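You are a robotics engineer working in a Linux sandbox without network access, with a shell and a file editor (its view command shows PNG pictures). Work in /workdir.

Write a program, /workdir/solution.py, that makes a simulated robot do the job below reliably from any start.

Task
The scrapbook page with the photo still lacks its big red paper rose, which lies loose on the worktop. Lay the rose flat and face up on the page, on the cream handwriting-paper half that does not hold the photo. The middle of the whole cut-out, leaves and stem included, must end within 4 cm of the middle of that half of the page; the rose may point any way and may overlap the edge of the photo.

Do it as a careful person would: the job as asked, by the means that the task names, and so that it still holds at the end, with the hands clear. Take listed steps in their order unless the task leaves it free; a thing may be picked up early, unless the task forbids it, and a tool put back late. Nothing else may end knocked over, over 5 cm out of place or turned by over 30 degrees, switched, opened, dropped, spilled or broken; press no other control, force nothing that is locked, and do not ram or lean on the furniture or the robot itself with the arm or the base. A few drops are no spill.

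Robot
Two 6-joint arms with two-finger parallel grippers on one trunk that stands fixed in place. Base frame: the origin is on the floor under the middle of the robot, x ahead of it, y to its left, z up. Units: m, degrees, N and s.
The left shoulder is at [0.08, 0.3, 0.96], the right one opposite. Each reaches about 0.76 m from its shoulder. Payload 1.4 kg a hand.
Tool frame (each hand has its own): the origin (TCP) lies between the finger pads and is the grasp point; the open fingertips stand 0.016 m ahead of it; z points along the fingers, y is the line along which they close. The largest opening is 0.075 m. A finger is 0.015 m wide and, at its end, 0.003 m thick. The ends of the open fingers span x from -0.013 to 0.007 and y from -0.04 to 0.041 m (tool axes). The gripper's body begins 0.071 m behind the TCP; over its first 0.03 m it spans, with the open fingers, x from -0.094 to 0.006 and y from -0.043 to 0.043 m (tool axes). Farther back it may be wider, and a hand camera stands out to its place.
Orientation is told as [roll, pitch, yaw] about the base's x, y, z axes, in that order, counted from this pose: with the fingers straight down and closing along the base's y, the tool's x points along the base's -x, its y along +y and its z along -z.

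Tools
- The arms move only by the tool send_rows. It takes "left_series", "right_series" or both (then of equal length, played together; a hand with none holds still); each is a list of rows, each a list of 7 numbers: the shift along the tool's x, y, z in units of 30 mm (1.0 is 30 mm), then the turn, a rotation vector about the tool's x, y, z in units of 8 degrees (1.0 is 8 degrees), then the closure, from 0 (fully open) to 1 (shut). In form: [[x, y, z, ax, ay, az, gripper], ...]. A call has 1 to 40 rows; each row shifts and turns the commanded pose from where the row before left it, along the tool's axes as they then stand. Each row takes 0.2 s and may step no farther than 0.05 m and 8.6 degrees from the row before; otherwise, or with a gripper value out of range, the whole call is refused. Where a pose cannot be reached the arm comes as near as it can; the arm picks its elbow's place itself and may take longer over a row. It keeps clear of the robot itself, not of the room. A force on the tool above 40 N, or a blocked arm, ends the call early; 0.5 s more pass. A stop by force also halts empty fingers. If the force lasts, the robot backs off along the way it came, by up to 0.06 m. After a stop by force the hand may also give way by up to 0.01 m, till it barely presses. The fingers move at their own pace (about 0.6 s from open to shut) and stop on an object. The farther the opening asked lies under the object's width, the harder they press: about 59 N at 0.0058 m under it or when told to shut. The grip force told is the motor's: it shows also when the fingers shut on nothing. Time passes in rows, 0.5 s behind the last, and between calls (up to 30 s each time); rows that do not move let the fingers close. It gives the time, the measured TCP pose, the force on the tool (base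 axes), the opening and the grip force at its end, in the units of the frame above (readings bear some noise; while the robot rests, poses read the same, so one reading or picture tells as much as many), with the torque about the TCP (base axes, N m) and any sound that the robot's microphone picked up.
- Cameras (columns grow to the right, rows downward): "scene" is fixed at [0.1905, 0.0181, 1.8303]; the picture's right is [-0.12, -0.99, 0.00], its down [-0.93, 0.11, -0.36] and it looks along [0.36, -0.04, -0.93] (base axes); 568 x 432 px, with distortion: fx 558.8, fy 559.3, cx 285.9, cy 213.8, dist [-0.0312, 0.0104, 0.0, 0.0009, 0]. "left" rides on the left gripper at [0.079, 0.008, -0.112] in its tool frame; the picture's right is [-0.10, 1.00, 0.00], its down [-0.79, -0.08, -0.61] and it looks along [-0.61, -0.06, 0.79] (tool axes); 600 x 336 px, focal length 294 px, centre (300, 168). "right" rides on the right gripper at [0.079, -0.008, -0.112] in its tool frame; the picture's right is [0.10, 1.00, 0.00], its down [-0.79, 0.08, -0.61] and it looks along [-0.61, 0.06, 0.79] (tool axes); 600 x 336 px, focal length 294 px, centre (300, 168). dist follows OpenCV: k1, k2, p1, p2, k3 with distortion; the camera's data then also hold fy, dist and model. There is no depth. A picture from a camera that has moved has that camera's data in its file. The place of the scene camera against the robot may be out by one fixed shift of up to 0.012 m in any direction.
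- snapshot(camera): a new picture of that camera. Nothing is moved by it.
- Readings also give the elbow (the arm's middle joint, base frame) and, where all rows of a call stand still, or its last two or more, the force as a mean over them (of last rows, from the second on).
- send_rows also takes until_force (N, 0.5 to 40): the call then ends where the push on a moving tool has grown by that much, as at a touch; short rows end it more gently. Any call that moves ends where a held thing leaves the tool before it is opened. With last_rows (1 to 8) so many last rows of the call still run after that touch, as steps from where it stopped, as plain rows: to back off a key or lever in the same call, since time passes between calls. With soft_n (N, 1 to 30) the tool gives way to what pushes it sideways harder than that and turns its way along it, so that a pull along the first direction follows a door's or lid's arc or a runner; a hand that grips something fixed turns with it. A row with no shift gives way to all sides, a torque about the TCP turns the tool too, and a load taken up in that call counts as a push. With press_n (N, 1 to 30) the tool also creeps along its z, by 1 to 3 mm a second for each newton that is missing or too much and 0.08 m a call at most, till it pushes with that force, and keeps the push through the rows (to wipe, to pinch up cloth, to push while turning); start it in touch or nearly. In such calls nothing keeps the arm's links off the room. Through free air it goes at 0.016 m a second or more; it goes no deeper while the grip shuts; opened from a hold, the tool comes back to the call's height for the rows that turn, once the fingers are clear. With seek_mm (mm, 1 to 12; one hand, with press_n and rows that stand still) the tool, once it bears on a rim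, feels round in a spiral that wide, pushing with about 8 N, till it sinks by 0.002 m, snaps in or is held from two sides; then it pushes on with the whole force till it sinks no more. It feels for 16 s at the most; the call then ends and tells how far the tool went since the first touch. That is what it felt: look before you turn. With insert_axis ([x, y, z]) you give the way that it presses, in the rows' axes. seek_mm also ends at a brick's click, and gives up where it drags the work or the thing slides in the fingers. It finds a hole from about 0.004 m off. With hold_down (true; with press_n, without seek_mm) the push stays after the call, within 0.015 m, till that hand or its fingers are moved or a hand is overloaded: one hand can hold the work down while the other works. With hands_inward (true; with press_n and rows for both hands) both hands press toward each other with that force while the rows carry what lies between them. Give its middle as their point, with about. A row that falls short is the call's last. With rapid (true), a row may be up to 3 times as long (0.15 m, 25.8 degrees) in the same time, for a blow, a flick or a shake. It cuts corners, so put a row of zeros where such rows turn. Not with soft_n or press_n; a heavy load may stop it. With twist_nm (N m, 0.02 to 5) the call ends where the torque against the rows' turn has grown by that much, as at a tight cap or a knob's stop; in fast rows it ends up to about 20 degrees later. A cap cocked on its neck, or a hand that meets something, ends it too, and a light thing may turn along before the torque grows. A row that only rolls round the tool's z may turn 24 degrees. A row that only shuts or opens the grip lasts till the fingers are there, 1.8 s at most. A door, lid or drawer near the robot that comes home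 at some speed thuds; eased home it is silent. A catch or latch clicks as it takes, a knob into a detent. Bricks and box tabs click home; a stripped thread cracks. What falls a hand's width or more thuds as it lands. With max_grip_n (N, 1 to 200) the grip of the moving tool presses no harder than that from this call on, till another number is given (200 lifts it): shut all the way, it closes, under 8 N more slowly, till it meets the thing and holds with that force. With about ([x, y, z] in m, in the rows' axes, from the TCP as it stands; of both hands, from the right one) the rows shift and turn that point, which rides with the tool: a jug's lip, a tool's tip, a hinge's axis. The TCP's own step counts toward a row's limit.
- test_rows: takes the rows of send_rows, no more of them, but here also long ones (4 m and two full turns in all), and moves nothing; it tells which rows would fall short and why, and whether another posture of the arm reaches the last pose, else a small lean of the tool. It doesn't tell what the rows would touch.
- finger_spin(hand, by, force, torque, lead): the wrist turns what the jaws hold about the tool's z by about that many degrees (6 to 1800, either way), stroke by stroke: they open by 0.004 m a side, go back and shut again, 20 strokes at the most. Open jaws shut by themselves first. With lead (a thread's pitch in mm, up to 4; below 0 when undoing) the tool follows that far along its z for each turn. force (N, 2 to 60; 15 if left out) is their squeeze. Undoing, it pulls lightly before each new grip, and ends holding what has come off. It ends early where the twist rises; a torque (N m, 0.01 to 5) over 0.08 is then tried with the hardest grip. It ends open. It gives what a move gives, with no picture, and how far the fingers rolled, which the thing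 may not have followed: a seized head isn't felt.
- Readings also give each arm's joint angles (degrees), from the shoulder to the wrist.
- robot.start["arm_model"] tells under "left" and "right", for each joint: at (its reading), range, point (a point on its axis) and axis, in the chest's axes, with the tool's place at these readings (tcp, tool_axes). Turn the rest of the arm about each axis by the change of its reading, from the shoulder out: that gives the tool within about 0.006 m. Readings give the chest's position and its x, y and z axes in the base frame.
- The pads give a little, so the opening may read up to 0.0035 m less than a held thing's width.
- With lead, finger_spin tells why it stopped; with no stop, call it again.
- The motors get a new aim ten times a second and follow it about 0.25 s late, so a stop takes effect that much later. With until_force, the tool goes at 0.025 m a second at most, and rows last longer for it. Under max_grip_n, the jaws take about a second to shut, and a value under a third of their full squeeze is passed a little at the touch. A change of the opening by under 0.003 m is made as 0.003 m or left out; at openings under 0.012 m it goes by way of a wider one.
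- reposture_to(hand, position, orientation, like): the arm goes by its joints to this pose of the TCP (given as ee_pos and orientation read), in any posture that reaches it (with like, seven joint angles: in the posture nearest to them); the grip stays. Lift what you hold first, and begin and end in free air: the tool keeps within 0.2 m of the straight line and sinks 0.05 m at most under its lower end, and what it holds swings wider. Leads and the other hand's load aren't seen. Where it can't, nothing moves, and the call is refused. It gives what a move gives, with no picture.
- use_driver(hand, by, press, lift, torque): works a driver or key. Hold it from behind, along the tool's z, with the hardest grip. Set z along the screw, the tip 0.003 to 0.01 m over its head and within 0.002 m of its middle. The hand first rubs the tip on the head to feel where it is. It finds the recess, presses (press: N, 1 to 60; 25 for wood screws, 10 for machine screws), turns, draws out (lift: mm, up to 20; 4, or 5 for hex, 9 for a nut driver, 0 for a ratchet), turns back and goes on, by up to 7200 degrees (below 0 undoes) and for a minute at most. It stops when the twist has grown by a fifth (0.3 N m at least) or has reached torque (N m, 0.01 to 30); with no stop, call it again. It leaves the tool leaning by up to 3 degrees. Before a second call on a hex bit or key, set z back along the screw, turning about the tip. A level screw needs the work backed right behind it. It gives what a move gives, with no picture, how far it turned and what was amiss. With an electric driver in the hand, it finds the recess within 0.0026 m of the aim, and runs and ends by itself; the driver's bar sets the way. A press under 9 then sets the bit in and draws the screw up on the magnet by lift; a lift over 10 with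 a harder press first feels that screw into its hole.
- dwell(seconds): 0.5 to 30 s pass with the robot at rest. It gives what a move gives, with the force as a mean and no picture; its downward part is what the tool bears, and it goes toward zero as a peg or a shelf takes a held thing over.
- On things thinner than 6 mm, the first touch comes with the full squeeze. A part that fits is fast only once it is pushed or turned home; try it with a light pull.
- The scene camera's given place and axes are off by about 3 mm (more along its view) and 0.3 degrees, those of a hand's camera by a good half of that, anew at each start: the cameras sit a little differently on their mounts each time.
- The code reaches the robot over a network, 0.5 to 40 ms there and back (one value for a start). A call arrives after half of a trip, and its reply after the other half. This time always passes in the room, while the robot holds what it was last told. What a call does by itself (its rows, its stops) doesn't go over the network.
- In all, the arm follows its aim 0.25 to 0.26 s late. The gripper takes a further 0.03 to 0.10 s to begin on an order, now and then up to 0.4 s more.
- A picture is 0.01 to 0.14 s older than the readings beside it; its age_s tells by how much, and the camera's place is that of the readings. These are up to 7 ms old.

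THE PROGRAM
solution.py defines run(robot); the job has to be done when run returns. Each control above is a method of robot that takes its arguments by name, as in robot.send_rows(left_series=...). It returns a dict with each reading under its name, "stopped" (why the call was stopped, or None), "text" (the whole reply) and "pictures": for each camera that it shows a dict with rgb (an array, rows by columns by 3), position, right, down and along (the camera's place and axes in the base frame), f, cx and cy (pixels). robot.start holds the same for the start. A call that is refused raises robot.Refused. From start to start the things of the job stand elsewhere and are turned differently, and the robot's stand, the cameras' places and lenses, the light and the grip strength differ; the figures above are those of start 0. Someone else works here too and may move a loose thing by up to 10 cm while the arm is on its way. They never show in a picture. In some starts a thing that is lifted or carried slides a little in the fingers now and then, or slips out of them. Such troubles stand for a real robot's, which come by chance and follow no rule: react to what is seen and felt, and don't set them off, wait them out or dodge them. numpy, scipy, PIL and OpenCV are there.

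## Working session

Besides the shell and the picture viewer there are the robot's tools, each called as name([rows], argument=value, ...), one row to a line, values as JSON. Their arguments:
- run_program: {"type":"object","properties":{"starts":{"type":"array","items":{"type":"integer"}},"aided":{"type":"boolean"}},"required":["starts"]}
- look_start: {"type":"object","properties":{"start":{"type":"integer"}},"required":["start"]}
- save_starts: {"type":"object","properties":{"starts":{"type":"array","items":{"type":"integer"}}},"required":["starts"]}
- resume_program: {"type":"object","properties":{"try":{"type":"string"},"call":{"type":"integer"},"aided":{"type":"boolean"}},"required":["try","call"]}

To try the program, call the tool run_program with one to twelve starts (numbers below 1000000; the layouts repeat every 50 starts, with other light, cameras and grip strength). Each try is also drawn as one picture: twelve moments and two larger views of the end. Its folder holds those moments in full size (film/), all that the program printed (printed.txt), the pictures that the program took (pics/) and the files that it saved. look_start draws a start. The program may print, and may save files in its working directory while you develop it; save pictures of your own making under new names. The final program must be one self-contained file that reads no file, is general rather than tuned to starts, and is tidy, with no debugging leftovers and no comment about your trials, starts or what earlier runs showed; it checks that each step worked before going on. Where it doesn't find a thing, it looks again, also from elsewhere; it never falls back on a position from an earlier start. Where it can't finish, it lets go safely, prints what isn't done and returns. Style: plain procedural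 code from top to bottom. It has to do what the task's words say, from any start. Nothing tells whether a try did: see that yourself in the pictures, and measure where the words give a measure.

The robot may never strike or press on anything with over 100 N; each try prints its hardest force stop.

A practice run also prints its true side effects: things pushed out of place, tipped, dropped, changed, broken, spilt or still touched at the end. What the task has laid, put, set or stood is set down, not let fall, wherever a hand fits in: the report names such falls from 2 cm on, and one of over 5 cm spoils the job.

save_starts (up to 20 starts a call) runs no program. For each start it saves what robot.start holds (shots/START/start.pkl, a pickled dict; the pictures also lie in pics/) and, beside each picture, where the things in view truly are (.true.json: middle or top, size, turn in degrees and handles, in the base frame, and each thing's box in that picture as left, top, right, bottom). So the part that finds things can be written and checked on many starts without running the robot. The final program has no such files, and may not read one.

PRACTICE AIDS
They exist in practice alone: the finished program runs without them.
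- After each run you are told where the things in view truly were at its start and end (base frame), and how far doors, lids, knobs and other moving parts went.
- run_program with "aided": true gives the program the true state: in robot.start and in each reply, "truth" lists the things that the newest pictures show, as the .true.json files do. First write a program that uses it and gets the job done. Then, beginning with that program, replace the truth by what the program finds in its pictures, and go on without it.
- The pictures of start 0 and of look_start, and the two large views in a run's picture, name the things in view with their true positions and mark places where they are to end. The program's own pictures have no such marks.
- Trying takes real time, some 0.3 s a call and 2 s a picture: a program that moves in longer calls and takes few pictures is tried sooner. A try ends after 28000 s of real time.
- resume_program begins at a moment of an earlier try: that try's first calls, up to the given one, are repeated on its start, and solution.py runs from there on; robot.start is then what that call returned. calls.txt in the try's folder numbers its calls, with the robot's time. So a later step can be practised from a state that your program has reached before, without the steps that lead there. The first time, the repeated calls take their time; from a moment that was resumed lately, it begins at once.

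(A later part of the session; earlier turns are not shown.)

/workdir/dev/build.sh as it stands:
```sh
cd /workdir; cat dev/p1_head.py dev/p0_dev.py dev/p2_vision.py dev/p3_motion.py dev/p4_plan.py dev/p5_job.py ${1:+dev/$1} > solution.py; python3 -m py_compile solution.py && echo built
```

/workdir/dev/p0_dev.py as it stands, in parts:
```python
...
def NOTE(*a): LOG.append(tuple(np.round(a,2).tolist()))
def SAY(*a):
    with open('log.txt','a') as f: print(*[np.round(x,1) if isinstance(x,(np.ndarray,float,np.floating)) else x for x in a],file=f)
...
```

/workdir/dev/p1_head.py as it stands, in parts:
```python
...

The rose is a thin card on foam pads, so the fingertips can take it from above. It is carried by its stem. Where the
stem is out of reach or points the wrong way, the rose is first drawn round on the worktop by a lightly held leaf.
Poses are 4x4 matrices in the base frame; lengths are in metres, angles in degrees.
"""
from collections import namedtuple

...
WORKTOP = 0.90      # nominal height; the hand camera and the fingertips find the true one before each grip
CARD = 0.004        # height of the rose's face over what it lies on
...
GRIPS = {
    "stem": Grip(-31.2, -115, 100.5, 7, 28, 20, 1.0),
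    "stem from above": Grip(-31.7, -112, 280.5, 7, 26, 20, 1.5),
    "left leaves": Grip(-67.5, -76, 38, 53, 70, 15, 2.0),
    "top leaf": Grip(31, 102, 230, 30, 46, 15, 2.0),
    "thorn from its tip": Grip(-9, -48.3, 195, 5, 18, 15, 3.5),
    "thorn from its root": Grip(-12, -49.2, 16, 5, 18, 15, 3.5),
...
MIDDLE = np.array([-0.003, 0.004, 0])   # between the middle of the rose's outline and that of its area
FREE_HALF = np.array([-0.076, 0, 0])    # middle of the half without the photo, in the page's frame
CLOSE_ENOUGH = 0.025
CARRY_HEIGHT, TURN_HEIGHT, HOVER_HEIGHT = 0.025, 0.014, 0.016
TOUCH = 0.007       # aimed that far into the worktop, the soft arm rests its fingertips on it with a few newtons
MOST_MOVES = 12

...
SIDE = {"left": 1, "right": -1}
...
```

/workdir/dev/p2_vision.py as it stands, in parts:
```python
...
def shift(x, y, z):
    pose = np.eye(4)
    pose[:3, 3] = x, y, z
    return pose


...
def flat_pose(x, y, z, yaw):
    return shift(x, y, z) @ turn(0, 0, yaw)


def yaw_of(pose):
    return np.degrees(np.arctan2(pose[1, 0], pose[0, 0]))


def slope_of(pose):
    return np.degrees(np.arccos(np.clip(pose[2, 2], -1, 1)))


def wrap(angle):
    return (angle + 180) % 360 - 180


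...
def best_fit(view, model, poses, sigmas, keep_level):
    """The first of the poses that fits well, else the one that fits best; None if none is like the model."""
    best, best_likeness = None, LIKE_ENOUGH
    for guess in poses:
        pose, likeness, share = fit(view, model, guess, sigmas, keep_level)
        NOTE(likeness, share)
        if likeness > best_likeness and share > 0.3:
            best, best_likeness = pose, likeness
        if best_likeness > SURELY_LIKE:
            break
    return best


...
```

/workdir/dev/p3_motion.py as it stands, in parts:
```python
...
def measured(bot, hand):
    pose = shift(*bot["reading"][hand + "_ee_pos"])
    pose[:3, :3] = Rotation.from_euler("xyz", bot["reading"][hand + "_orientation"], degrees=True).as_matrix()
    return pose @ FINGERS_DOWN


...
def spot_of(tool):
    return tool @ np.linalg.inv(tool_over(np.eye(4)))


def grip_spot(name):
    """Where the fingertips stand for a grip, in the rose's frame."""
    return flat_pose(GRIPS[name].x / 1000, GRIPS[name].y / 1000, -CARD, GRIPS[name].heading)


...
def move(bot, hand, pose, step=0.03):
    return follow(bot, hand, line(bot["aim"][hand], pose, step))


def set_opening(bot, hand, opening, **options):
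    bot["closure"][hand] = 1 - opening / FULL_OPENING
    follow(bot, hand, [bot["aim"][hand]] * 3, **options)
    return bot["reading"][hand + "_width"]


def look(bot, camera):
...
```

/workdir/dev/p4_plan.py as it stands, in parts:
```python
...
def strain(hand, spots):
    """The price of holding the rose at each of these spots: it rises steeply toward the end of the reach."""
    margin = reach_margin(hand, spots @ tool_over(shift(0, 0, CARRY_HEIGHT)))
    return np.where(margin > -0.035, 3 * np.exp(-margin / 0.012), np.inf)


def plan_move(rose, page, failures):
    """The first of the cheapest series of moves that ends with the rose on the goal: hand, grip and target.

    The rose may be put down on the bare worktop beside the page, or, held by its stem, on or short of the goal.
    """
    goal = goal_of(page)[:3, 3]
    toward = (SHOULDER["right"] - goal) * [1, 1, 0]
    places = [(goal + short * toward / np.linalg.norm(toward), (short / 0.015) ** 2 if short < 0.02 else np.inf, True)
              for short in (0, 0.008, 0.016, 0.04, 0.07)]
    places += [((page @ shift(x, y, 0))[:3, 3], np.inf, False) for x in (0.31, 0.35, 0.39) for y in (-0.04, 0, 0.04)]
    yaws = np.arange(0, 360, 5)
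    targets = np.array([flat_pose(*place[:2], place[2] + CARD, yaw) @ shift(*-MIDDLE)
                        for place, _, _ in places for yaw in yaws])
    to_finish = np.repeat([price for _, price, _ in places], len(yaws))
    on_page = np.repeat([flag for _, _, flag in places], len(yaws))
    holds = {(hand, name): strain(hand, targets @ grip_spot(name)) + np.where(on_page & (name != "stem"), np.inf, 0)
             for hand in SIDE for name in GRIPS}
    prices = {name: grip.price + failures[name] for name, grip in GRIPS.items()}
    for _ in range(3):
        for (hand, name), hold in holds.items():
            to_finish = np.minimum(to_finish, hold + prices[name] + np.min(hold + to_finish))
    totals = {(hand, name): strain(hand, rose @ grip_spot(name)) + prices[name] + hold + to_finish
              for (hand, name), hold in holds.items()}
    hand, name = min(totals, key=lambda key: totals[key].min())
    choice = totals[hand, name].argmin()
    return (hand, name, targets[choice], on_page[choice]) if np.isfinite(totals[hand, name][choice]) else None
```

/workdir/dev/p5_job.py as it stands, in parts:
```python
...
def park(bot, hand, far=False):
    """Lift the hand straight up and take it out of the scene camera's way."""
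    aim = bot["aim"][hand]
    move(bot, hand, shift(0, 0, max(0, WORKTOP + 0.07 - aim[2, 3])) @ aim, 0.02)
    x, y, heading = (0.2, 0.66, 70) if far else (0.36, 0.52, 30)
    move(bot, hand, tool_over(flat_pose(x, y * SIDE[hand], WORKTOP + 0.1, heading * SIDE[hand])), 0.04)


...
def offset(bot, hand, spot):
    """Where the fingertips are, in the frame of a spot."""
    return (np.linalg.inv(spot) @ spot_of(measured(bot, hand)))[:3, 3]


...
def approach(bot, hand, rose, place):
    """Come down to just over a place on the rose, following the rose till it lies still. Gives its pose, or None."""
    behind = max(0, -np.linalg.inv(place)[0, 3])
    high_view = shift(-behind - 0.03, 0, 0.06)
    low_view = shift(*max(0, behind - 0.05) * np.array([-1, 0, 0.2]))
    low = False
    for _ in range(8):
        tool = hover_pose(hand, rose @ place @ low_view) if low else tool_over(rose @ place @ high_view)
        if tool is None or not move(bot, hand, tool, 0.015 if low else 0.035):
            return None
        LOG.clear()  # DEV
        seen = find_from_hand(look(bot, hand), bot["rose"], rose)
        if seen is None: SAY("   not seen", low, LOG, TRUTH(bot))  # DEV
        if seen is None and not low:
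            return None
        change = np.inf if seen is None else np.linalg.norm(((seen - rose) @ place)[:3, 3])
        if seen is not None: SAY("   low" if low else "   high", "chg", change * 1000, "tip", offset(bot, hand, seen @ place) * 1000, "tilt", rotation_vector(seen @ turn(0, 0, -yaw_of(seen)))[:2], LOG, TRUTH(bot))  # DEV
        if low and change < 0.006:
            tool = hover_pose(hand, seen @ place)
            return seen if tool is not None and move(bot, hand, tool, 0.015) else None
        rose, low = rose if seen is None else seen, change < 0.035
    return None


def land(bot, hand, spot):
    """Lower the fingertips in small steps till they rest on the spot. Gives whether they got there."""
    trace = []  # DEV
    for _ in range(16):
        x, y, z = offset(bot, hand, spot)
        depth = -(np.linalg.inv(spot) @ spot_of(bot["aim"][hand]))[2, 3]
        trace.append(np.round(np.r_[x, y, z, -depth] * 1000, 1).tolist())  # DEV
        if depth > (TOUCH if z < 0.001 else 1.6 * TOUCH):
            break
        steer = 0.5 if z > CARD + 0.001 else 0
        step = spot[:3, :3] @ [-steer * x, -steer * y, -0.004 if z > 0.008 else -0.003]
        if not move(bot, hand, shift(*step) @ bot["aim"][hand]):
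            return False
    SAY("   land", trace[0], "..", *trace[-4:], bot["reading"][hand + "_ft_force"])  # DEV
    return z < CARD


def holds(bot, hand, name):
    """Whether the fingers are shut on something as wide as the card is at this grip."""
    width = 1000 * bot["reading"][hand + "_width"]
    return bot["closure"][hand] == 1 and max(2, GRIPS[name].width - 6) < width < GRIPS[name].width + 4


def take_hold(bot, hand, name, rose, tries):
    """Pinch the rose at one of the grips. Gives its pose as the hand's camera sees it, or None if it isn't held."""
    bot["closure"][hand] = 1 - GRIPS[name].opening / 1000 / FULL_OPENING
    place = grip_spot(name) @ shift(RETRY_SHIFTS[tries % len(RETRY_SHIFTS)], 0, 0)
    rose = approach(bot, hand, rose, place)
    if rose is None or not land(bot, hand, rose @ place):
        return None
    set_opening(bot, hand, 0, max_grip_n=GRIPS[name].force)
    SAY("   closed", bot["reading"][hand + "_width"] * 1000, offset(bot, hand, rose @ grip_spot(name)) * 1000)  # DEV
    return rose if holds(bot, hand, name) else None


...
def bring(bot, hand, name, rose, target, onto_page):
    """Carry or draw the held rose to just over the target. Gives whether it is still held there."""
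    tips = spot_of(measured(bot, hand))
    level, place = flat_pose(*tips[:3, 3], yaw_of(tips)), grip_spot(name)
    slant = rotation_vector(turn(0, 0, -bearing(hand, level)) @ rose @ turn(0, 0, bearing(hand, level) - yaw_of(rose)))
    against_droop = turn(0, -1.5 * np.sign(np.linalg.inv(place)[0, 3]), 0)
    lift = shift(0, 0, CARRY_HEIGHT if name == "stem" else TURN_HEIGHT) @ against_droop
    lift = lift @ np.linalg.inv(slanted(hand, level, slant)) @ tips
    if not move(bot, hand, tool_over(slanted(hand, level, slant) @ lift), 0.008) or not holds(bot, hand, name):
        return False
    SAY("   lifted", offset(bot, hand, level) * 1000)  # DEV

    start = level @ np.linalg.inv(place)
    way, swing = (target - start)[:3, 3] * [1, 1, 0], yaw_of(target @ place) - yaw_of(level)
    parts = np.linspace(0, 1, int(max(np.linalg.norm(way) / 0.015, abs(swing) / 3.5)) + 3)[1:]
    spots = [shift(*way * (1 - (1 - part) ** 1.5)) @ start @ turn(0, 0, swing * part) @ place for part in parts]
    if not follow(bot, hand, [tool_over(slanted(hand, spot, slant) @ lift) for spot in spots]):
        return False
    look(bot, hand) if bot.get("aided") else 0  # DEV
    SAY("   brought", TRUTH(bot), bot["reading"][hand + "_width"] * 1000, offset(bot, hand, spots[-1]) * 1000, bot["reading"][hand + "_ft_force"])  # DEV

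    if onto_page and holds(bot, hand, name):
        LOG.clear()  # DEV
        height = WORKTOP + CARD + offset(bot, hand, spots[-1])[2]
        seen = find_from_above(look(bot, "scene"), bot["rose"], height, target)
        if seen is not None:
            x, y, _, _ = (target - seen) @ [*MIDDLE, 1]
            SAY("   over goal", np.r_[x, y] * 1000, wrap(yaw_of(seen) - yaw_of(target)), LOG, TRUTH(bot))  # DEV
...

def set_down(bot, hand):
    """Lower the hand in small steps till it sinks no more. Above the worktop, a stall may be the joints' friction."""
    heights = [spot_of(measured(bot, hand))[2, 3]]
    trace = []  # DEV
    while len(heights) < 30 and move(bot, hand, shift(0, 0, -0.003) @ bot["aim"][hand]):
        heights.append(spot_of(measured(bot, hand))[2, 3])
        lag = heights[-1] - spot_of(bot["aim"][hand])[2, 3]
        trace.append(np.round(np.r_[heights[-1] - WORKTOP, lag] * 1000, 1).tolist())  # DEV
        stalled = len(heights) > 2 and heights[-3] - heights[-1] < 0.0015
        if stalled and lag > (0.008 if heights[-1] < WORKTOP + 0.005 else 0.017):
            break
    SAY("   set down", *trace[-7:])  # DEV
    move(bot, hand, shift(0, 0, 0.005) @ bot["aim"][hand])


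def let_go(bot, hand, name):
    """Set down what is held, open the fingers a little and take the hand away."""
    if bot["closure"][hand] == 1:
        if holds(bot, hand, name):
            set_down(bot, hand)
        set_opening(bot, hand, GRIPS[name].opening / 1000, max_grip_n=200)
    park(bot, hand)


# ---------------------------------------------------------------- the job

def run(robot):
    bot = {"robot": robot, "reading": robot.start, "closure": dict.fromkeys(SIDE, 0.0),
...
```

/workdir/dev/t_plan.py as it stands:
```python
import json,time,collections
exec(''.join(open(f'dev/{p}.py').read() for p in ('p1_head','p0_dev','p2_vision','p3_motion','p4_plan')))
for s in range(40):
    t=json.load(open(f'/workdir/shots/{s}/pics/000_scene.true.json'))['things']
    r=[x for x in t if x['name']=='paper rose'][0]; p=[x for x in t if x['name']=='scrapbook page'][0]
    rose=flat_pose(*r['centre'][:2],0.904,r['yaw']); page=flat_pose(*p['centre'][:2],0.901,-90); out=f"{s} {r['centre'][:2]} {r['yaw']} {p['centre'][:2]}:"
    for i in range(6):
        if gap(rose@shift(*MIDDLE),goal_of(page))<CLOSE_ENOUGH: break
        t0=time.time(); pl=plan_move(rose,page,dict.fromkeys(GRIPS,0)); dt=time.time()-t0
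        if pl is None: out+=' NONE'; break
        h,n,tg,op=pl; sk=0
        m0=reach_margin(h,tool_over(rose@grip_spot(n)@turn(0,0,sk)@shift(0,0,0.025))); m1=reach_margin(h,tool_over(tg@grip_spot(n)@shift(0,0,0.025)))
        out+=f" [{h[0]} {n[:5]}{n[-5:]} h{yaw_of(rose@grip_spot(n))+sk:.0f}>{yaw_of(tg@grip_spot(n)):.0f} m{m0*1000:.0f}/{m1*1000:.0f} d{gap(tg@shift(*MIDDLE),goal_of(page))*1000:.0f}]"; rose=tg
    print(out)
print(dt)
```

```bash
cd /workdir; export OMP_NUM_THREADS=1 OPENBLAS_NUM_THREADS=1; python3 - <<'EOF'
p=open('dev/p1_head.py').read()
p=p.replace("CARRY_HEIGHT, TURN_HEIGHT, HOVER_HEIGHT = 0.025, 0.014, 0.016","CARRY_HEIGHT, TURN_HEIGHT, HOVER_HEIGHT = 0.022, 0.015, 0.016")
p=p.replace("MOST_MOVES = 12","MOST_MOVES = 15")
p=p.replace('''The rose is a thin card on foam pads, so the fingertips can take it from above. It is carried by its stem. Where the
stem is out of reach or points the wrong way, the rose is first drawn round on the worktop by a lightly held leaf.''',
'''The rose is a card on foam pads, so the fingertips can pinch it where its edges are parallel. It is laid on the page by
its stem. Where the stem is out of reach or points the wrong way, the rose is first turned round over the worktop.''')
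open('dev/p1_head.py','w').write(p)

p=open('dev/p2_vision.py').read()
a=p.index('def slope_of'); b=p.index('def wrap')
p=p[:a]+p[b:]
p=p.replace("        NOTE(likeness, share)\n","        NOTE(likeness, share)  # DEV\n")
open('dev/p2_vision.py','w').write(p)

p=open('dev/p4_plan.py').read()
p=p.replace("    holds = {","    strains = {").replace("\n             for hand in SIDE for name in GRIPS}","\n               for hand in SIDE for name in GRIPS}").replace("holds.items()","strains.items()")
open('dev/p4_plan.py','w').write(p)

p=open('dev/p5_job.py').read()
p=p.replace('''        if tool is None or not move(bot, hand, tool, 0.015 if low else 0.035):
            return None
''','''        if tool is None:
            return None
        move(bot, hand, tool, 0.015 if low else 0.035)
''')
a=p.index('def land'); b=p.index('def holds')
p=p[:a]+'''def lower(bot, hand, spot, leeway):
    """Lower the fingertips onto a spot in small steps, till they sink no more. Gives their height over it.

    A stall more than leeway above the spot may be the joints' friction, so it has to last longer to count.
    """
    heights = [np.inf, np.inf]
    trace = []  # DEV
    for _ in range(30):
        x, y, z = offset(bot, hand, spot)
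        lag = z - (np.linalg.inv(spot) @ spot_of(bot["aim"][hand]))[2, 3]
        trace.append(np.round(np.r_[x, y, z, lag] * 1000, 1).tolist())  # DEV
        if heights[-2] - z < 0.0018 and lag > (TOUCH if z < leeway else 2.3 * TOUCH):
            break
        heights.append(z)
        steer = 0.5 if z > leeway + CARD else 0
        step = spot[:3, :3] @ [-steer * x, -steer * y, -0.004 if z > 0.008 else -0.0025]
        if not move(bot, hand, shift(*step) @ bot["aim"][hand]):
            break
    SAY("   land", trace[0], "..", *trace[-4:], bot["reading"][hand + "_ft_force"])  # DEV
    return offset(bot, hand, spot)[2]


'''+p[b:]
p=p.replace("if rose is None or not land(bot, hand, rose @ place):","if rose is None or lower(bot, hand, rose @ place, 0.0015) > CARD:")
a=p.index('def set_down'); b=p.index('# ---------------------------------------------------------------- the job')
p=p[:a]+'''def let_go(bot, hand, name):
    """Set down what is held, open the fingers a little and take the hand away."""
    if holds(bot, hand, name):
        tips = spot_of(measured(bot, hand))
        lower(bot, hand, flat_pose(*tips[:2, 3], WORKTOP, yaw_of(tips)), 0.005)
        move(bot, hand, shift(0, 0, 0.7 * TOUCH) @ bot["aim"][hand])
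    if bot["closure"][hand] == 1:
        set_opening(bot, hand, GRIPS[name].opening / 1000, max_grip_n=200)
    park(bot, hand)


'''+p[b:]
p=p.replace('''    look(bot, hand) if bot.get("aided") else 0  # DEV\n''','')
p=p.replace('"""Carry or draw the held rose','"""Lift the held rose and carry it')
open('dev/p5_job.py','w').write(p)
EOF
sh dev/build.sh; python3 dev/t_plan.py; cat dev/t_cover.py
```

```text
built
0 [0.621, -0.231] -83.0 [0.57, 0.1]: [r stemstem h18>55 m109/42 d0]
1 [0.566, -0.35] 95.0 [0.57, 0.05]: [r top l leaf h-35>65 m97/15 d428] [r stemstem h-64>50 m5/72 d0]
2 [0.539, -0.241] -16.0 [0.57, 0.1]: [r left eaves h22>-27 m86/115 d468] [r stemstem h36>55 m110/42 d0]
3 [0.5, -0.385] 81.0 [0.57, 0.05]: [r stem above h1>-70 m55/72 d428] [r left eaves h48>-32 m70/115 d468] [r stemstem h31>50 m109/72 d0]
4 [0.503, -0.264] 117.0 [0.52, 0.05]: [r top l leaf h-13>70 m62/28 d388] [l stemstem h-60>-44 m24/109 d0]
5 [0.564, -0.319] 33.0 [0.57, 0.05]: [r stem above h-47>-70 m45/72 d428] [r left eaves h48>-32 m70/115 d468] [r stemstem h31>50 m109/72 d0]
6 [0.553, -0.363] 109.0 [0.57, 0.05]: [r thorns tip h-56>55 m26/90 d428] [r stemstem h-40>50 m82/72 d0]
7 [0.471, -0.377] -110.0 [0.52, 0.0]: [r stemstem h-9>41 m51/127 d0]
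8 [0.559, -0.33] -84.0 [0.57, 0.05]: [r stemstem h17>50 m80/72 d0]
9 [0.52, -0.291] 140.0 [0.52, 0.05]: [r top l leaf h10>70 m76/28 d388] [l stemstem h-60>-44 m24/109 d0]
10 [0.577, -0.32] 167.0 [0.62, 0.05]: [r thorns tip h2>55 m82/71 d428] [r stemstem h-40>50 m77/37 d0]
11 [0.517, -0.339] 178.0 [0.52, 0.0]: [r top l leaf h48>65 m54/24 d388] [r stemstem h-64>41 m25/127 d0]
12 [0.532, -0.296] -50.0 [0.52, 0.05]: [r stemstem h51>55 m80/106 d0]
13 [0.53, -0.187] 109.0 [0.57, 0.1]: [r top l leaf h-21>70 m92/33 d388] [l stemstem h-60>-35 m18/115 d0]
14 [0.646, -0.218] -107.0 [0.62, 0.1]: [r stemstem h-6>36 m98/58 d70] [l stemstem h36>-25 m65/121 d0]
15 [0.639, -0.254] -89.0 [0.62, 0.0]: [r stemstem h12>46 m119/63 d0]
16 [0.504, -0.274] 34.0 [0.52, 0.05]: [r left eaves h72>-27 m18/92 d468] [r stemstem h36>55 m101/106 d0]
17 [0.536, -0.411] 171.0 [0.57, 0.0]: [r thorns tip h6>55 m114/87 d388] [r stemstem h-40>50 m85/100 d0]
18 [0.59, -0.318] 83.0 [0.62, 0.05]: [r top l leaf h-47>35 m90/92 d428] [r thorns tip h-0>55 m77/71 d428] [r stemstem h-40>50 m77/37 d0]
19 [0.593, -0.26] -25.0 [0.62, 0.1]: [r stemstem h76>36 m10/58 d70] [l stemstem h36>-25 m65/121 d0]
20 [0.6, -0.356] -116.0 [0.57, 0.0]: [r stemstem h-16>50 m113/100 d0]
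21 [0.528, -0.372] -95.0 [0.57, 0.05]: [r stemstem h6>50 m67/72 d0]
22 [0.58, -0.26] 52.0 [0.57, 0.1]: [r stem above h-28>-70 m23/70 d468] [r left eaves h48>-27 m73/115 d468] [r stemstem h36>55 m110/42 d0]
23 [0.515, -0.294] 130.0 [0.57, 0.05]: [r thorns tip h-35>55 m86/90 d428] [r stemstem h-40>50 m82/72 d0]
24 [0.527, -0.261] 76.0 [0.57, 0.1]: [r top l leaf h-54>70 m59/33 d388] [l stemstem h-60>-35 m18/115 d0]
25 [0.526, -0.213] -153.0 [0.47, 0.15]: [l stemstem h-52>-44 m29/92 d0]
26 [0.558, -0.329] 168.0 [0.62, 0.05]: [r thorns tip h3>55 m100/71 d428] [r stemstem h-40>50 m77/37 d0]
27 [0.522, -0.312] -105.0 [0.57, 0.05]: [r stemstem h-5>50 m70/72 d0]
28 [0.586, -0.258] 131.0 [0.62, 0.1]: [r thorns tip h-34>60 m17/70 d388] [l stemstem h-35>-25 m14/121 d0]
29 [0.624, -0.369] -37.0 [0.62, 0.05]: [r left eaves h1>-27 m122/109 d386] [r stemstem h36>50 m114/37 d0]
30 [0.588, -0.304] 108.0 [0.62, 0.05]: [r top l leaf h-22>35 m99/92 d428] [r thorns tip h-0>55 m77/71 d428] [r stemstem h-40>50 m77/37 d0]
31 [0.634, -0.413] 24.0 [0.62, 0.0]: [r stem above h-56>-70 m-29/30 d388] [r left eaves h48>-32 m60/109 d386] [r stemstem h31>46 m114/63 d0]
32 [0.615, -0.282] 63.0 [0.57, 0.05]: [r top l leaf h-67>65 m7/15 d428] [r stemstem h-64>50 m5/72 d0]
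33 [0.514, -0.351] -9.0 [0.57, 0.05]: [r left eaves h29>-32 m100/115 d468] [r stemstem h31>50 m109/72 d0]
34 [0.53, -0.32] 146.0 [0.57, 0.05]: [r thorns tip h-19>55 m102/90 d428] [r stemstem h-40>50 m82/72 d0]
35 [0.522, -0.287] 89.0 [0.57, 0.0]: [r stem above h9>-75 m46/66 d388] [r left eaves h43>-37 m79/115 d468] [r stemstem h25>50 m109/100 d0]
36 [0.465, -0.23] 38.0 [0.52, 0.1]: [r left eaves h76>-17 m30/100 d388] [r stemstem h46>60 m97/74 d0]
37 [0.618, -0.366] 37.0 [0.62, 0.05]: [r stem above h-42>-70 m-12/30 d428] [r left eaves h48>-27 m63/109 d386] [r stemstem h36>50 m114/37 d0]
38 [0.62, -0.298] -114.0 [0.57, 0.05]: [r stemstem h-14>50 m121/72 d0]
39 [0.525, -0.302] -141.0 [0.57, 0.05]: [r stemstem h-40>50 m81/72 d0]
0.021458148956298828
import json
exec(''.join(open(f'dev/{p}.py').read() for p in ('p1_head','p0_dev','p2_vision','p3_motion')))
rng=np.random.default_rng(0); P=[]
for s in range(40):
    t=json.load(open(f'/workdir/shots/{s}/pics/000_scene.true.json'))['things']
    r=[x for x in t if x['name']=='paper rose'][0]['centre']
    for k in range(300):
        a=rng.uniform(0,6.283); d=rng.uniform(.05,.1)*(rng.random()<0.4)
        P.append(flat_pose(r[0]+d*np.cos(a)+rng.normal()*.007,r[1]+d*np.sin(a),0.904,rng.uniform(0,360)))
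P=np.array(P)
G={'stem':(-31.2,-115,100.5),'thorn':(-11,-46.8,195),'thornf':(-12,-47.2,15),'leaf':(31,103,230),'w294':(-49,-87,294),'w114':(-49,-86,114),'w38':(-67,-76,38),'stemf':(-31.8,-110,279)}
for LEAN in (40,43,45):
    ok={n:np.maximum(*[reach_margin(h,P@flat_pose(x/1000,y/1000,-0.004,a)@tool_over(shift(0,0,0.012))) for h in SIDE])>0.003 for n,(x,y,a) in G.items()}
    f=lambda names:round(100*(1-np.any([ok[n] for n in names],0).mean()),1)
    print(LEAN,'all',f(G),{n:f([m for m in G if m!=n]) for n in G},'narrow only',f(['stem','thorn','thornf']),f(['stem','thorn','thornf','stemf']))
    if LEAN==40:
        bad=P[~np.any(list(ok.values()),0)]; print(np.histogram([yaw_of(b)%360 for b in bad],np.arange(0,361,20))[0],np.percentile(bad[:,0,3],[5,25,50,75]).round(3))
```

```bash
cd /workdir; export OMP_NUM_THREADS=1 OPENBLAS_NUM_THREADS=1; python3 - <<'EOF'
p=open('dev/p1_head.py').read()
p=p.replace("5, 18, 15, 3.5)","5, 18, 15, 5.0)")
open('dev/p1_head.py','w').write(p)
p=open('dev/p4_plan.py').read()
a=p.index('    places += ['); b=p.index('    prices = ')
p=p[:a]+'''    places += [((page @ shift(x, y, 0))[:3, 3], np.inf, False)
               for x in (0.31, 0.35, 0.39) for y in (-0.09, -0.06, -0.03, 0, 0.04)]
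    yaws = np.arange(0, 360, 5)
    targets = np.array([flat_pose(*place[:2], place[2] + CARD, yaw) @ shift(*-MIDDLE)
                        for place, _, _ in places for yaw in yaws])
    to_finish = np.repeat([price for _, price, _ in places], len(yaws))
    on_page = np.repeat([flag for _, _, flag in places], len(yaws))
    strains = {}
    for hand, name in itertools.product(SIDE, GRIPS):
        spots = targets @ grip_spot(name)
        barred = (on_page & (name != "stem")) | (spots[:, 0, 3] < page[0, 3] - PAGE_SIZE / 2)
        strains[hand, name] = np.where(barred, np.inf, strain(hand, spots))
'''+p[b:]
p=p.replace('''    The rose may be put down on the bare worktop beside the page, or, held by its stem, on or short of the goal.
''','''    The rose may be put down on the bare worktop beside the page, or, held by its stem, on or short of the goal. The
    fingers stay behind the line of the page's near edge, where the worktop is sure to be.
''')
open('dev/p4_plan.py','w').write(p)
p=open('dev/p1_head.py').read()
p=p.replace("from collections import namedtuple","import itertools\nfrom collections import namedtuple")
p=p.replace("FREE_HALF = np.array([-0.076, 0, 0])    #","PAGE_SIZE = 0.304\nFREE_HALF = np.array([-PAGE_SIZE / 4, 0, 0])    #")
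open('dev/p1_head.py','w').write(p)
p=open('dev/p5_job.py').read()
p=p.replace("if heights[-2] - z < 0.0018 and lag > (TOUCH if z < leeway else 2.3 * TOUCH):","if z < -2 * leeway or (heights[-2] - z < 0.0018 and lag > (TOUCH if z < leeway else 2.3 * TOUCH)):")
open('dev/p5_job.py','w').write(p)
EOF
sh dev/build.sh; python3 dev/t_plan.py | sed 's/stemstem/stem/g'
```

```text
built
0 [0.621, -0.231] -83.0 [0.57, 0.1]: [r stem h18>55 m109/42 d0]
1 [0.566, -0.35] 95.0 [0.57, 0.05]: [r top l leaf h-35>70 m97/28 d396] [l stem h-60>-35 m24/118 d0]
2 [0.539, -0.241] -16.0 [0.57, 0.1]: [r left eaves h22>-27 m86/115 d468] [r stem h36>55 m110/42 d0]
3 [0.5, -0.385] 81.0 [0.57, 0.05]: [r top l leaf h-49>70 m82/28 d396] [l stem h-60>-35 m24/118 d0]
4 [0.503, -0.264] 117.0 [0.52, 0.05]: [r top l leaf h-13>65 m62/45 d396] [l stem h-64>-44 m47/109 d0]
5 [0.564, -0.319] 33.0 [0.57, 0.05]: [r stem above h-47>-75 m45/76 d435] [r left eaves h43>-32 m82/115 d468] [r stem h31>50 m109/72 d0]
6 [0.553, -0.363] 109.0 [0.57, 0.05]: [r top l leaf h-21>70 m82/28 d396] [l stem h-60>-35 m24/118 d0]
7 [0.471, -0.377] -110.0 [0.52, 0.0]: [r stem h-9>41 m51/127 d0]
8 [0.559, -0.33] -84.0 [0.57, 0.05]: [r stem h17>50 m80/72 d0]
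9 [0.52, -0.291] 140.0 [0.52, 0.05]: [r top l leaf h10>65 m76/45 d396] [l stem h-64>-44 m47/109 d0]
10 [0.577, -0.32] 167.0 [0.62, 0.05]: [r top l leaf h37>65 m82/15 d435] [r stem h-64>50 m5/37 d0]
11 [0.517, -0.339] 178.0 [0.52, 0.0]: [r top l leaf h48>65 m54/28 d396] [r stem h-64>41 m30/127 d0]
12 [0.532, -0.296] -50.0 [0.52, 0.05]: [r stem h51>55 m80/106 d0]
13 [0.53, -0.187] 109.0 [0.57, 0.1]: [r top l leaf h-21>70 m92/45 d396] [l stem h-60>-35 m54/115 d0]
14 [0.646, -0.218] -107.0 [0.62, 0.1]: [r stem h-6>50 m98/15 d8]
15 [0.639, -0.254] -89.0 [0.62, 0.0]: [r stem h12>46 m119/63 d0]
16 [0.504, -0.274] 34.0 [0.52, 0.05]: [r stem above h-46>105 m100/19 d396] [l stem h-75>-44 m24/109 d0]
17 [0.536, -0.411] 171.0 [0.57, 0.0]: [r top l leaf h41>65 m45/24 d396] [r stem h-64>50 m25/100 d0]
18 [0.59, -0.318] 83.0 [0.62, 0.05]: [r top l leaf h-47>65 m90/15 d435] [r stem h-64>50 m5/37 d0]
19 [0.593, -0.26] -25.0 [0.62, 0.1]: [r stem h76>50 m10/15 d8]
20 [0.6, -0.356] -116.0 [0.57, 0.0]: [r stem h-16>50 m113/100 d0]
21 [0.528, -0.372] -95.0 [0.57, 0.05]: [r stem h6>50 m67/72 d0]
22 [0.58, -0.26] 52.0 [0.57, 0.1]: [r stem above h-28>-94 m23/11 d396] [r stem h86>55 m19/42 d0]
23 [0.515, -0.294] 130.0 [0.57, 0.05]: [r top l leaf h-0>70 m67/28 d396] [l stem h-60>-35 m24/118 d0]
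24 [0.527, -0.261] 76.0 [0.57, 0.1]: [r top l leaf h-54>70 m59/45 d396] [l stem h-60>-35 m54/115 d0]
25 [0.526, -0.213] -153.0 [0.47, 0.15]: [l stem h-52>-44 m29/92 d0]
26 [0.558, -0.329] 168.0 [0.62, 0.05]: [r top l leaf h38>65 m79/15 d435] [r stem h-64>50 m5/37 d0]
27 [0.522, -0.312] -105.0 [0.57, 0.05]: [r stem h-5>50 m70/72 d0]
28 [0.586, -0.258] 131.0 [0.62, 0.1]: [r top l leaf h1>70 m97/33 d396] [l stem h-60>-25 m18/121 d0]
29 [0.624, -0.369] -37.0 [0.62, 0.05]: [r left eaves h1>-27 m122/109 d386] [r stem h36>50 m114/37 d0]
30 [0.588, -0.304] 108.0 [0.62, 0.05]: [r top l leaf h-22>65 m99/15 d435] [r stem h-64>50 m5/37 d0]
31 [0.634, -0.413] 24.0 [0.62, 0.0]: [r stem above h-56>-75 m-29/66 d396] [r left eaves h43>-32 m79/109 d386] [r stem h31>46 m114/63 d0]
32 [0.615, -0.282] 63.0 [0.57, 0.05]: [r top l leaf h-67>70 m7/28 d396] [l stem h-60>-35 m24/118 d0]
33 [0.514, -0.351] -9.0 [0.57, 0.05]: [r left eaves h29>-32 m100/115 d468] [r stem h31>50 m109/72 d0]
34 [0.53, -0.32] 146.0 [0.57, 0.05]: [r top l leaf h16>70 m92/28 d396] [l stem h-60>-35 m24/118 d0]
35 [0.522, -0.287] 89.0 [0.57, 0.0]: [r top l leaf h-41>65 m95/24 d396] [r stem h-64>50 m25/100 d0]
36 [0.465, -0.23] 38.0 [0.52, 0.1]: [r stem above h-42>100 m109/36 d396] [l stem h-80>-44 m38/103 d0]
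37 [0.618, -0.366] 37.0 [0.62, 0.05]: [r stem above h-42>-70 m-12/72 d435] [r left eaves h48>-27 m70/109 d386] [r stem h36>50 m114/37 d0]
38 [0.62, -0.298] -114.0 [0.57, 0.05]: [r stem h-14>50 m121/72 d0]
39 [0.525, -0.302] -141.0 [0.57, 0.05]: [r stem h-40>50 m81/72 d0]
0.024459362030029297
```

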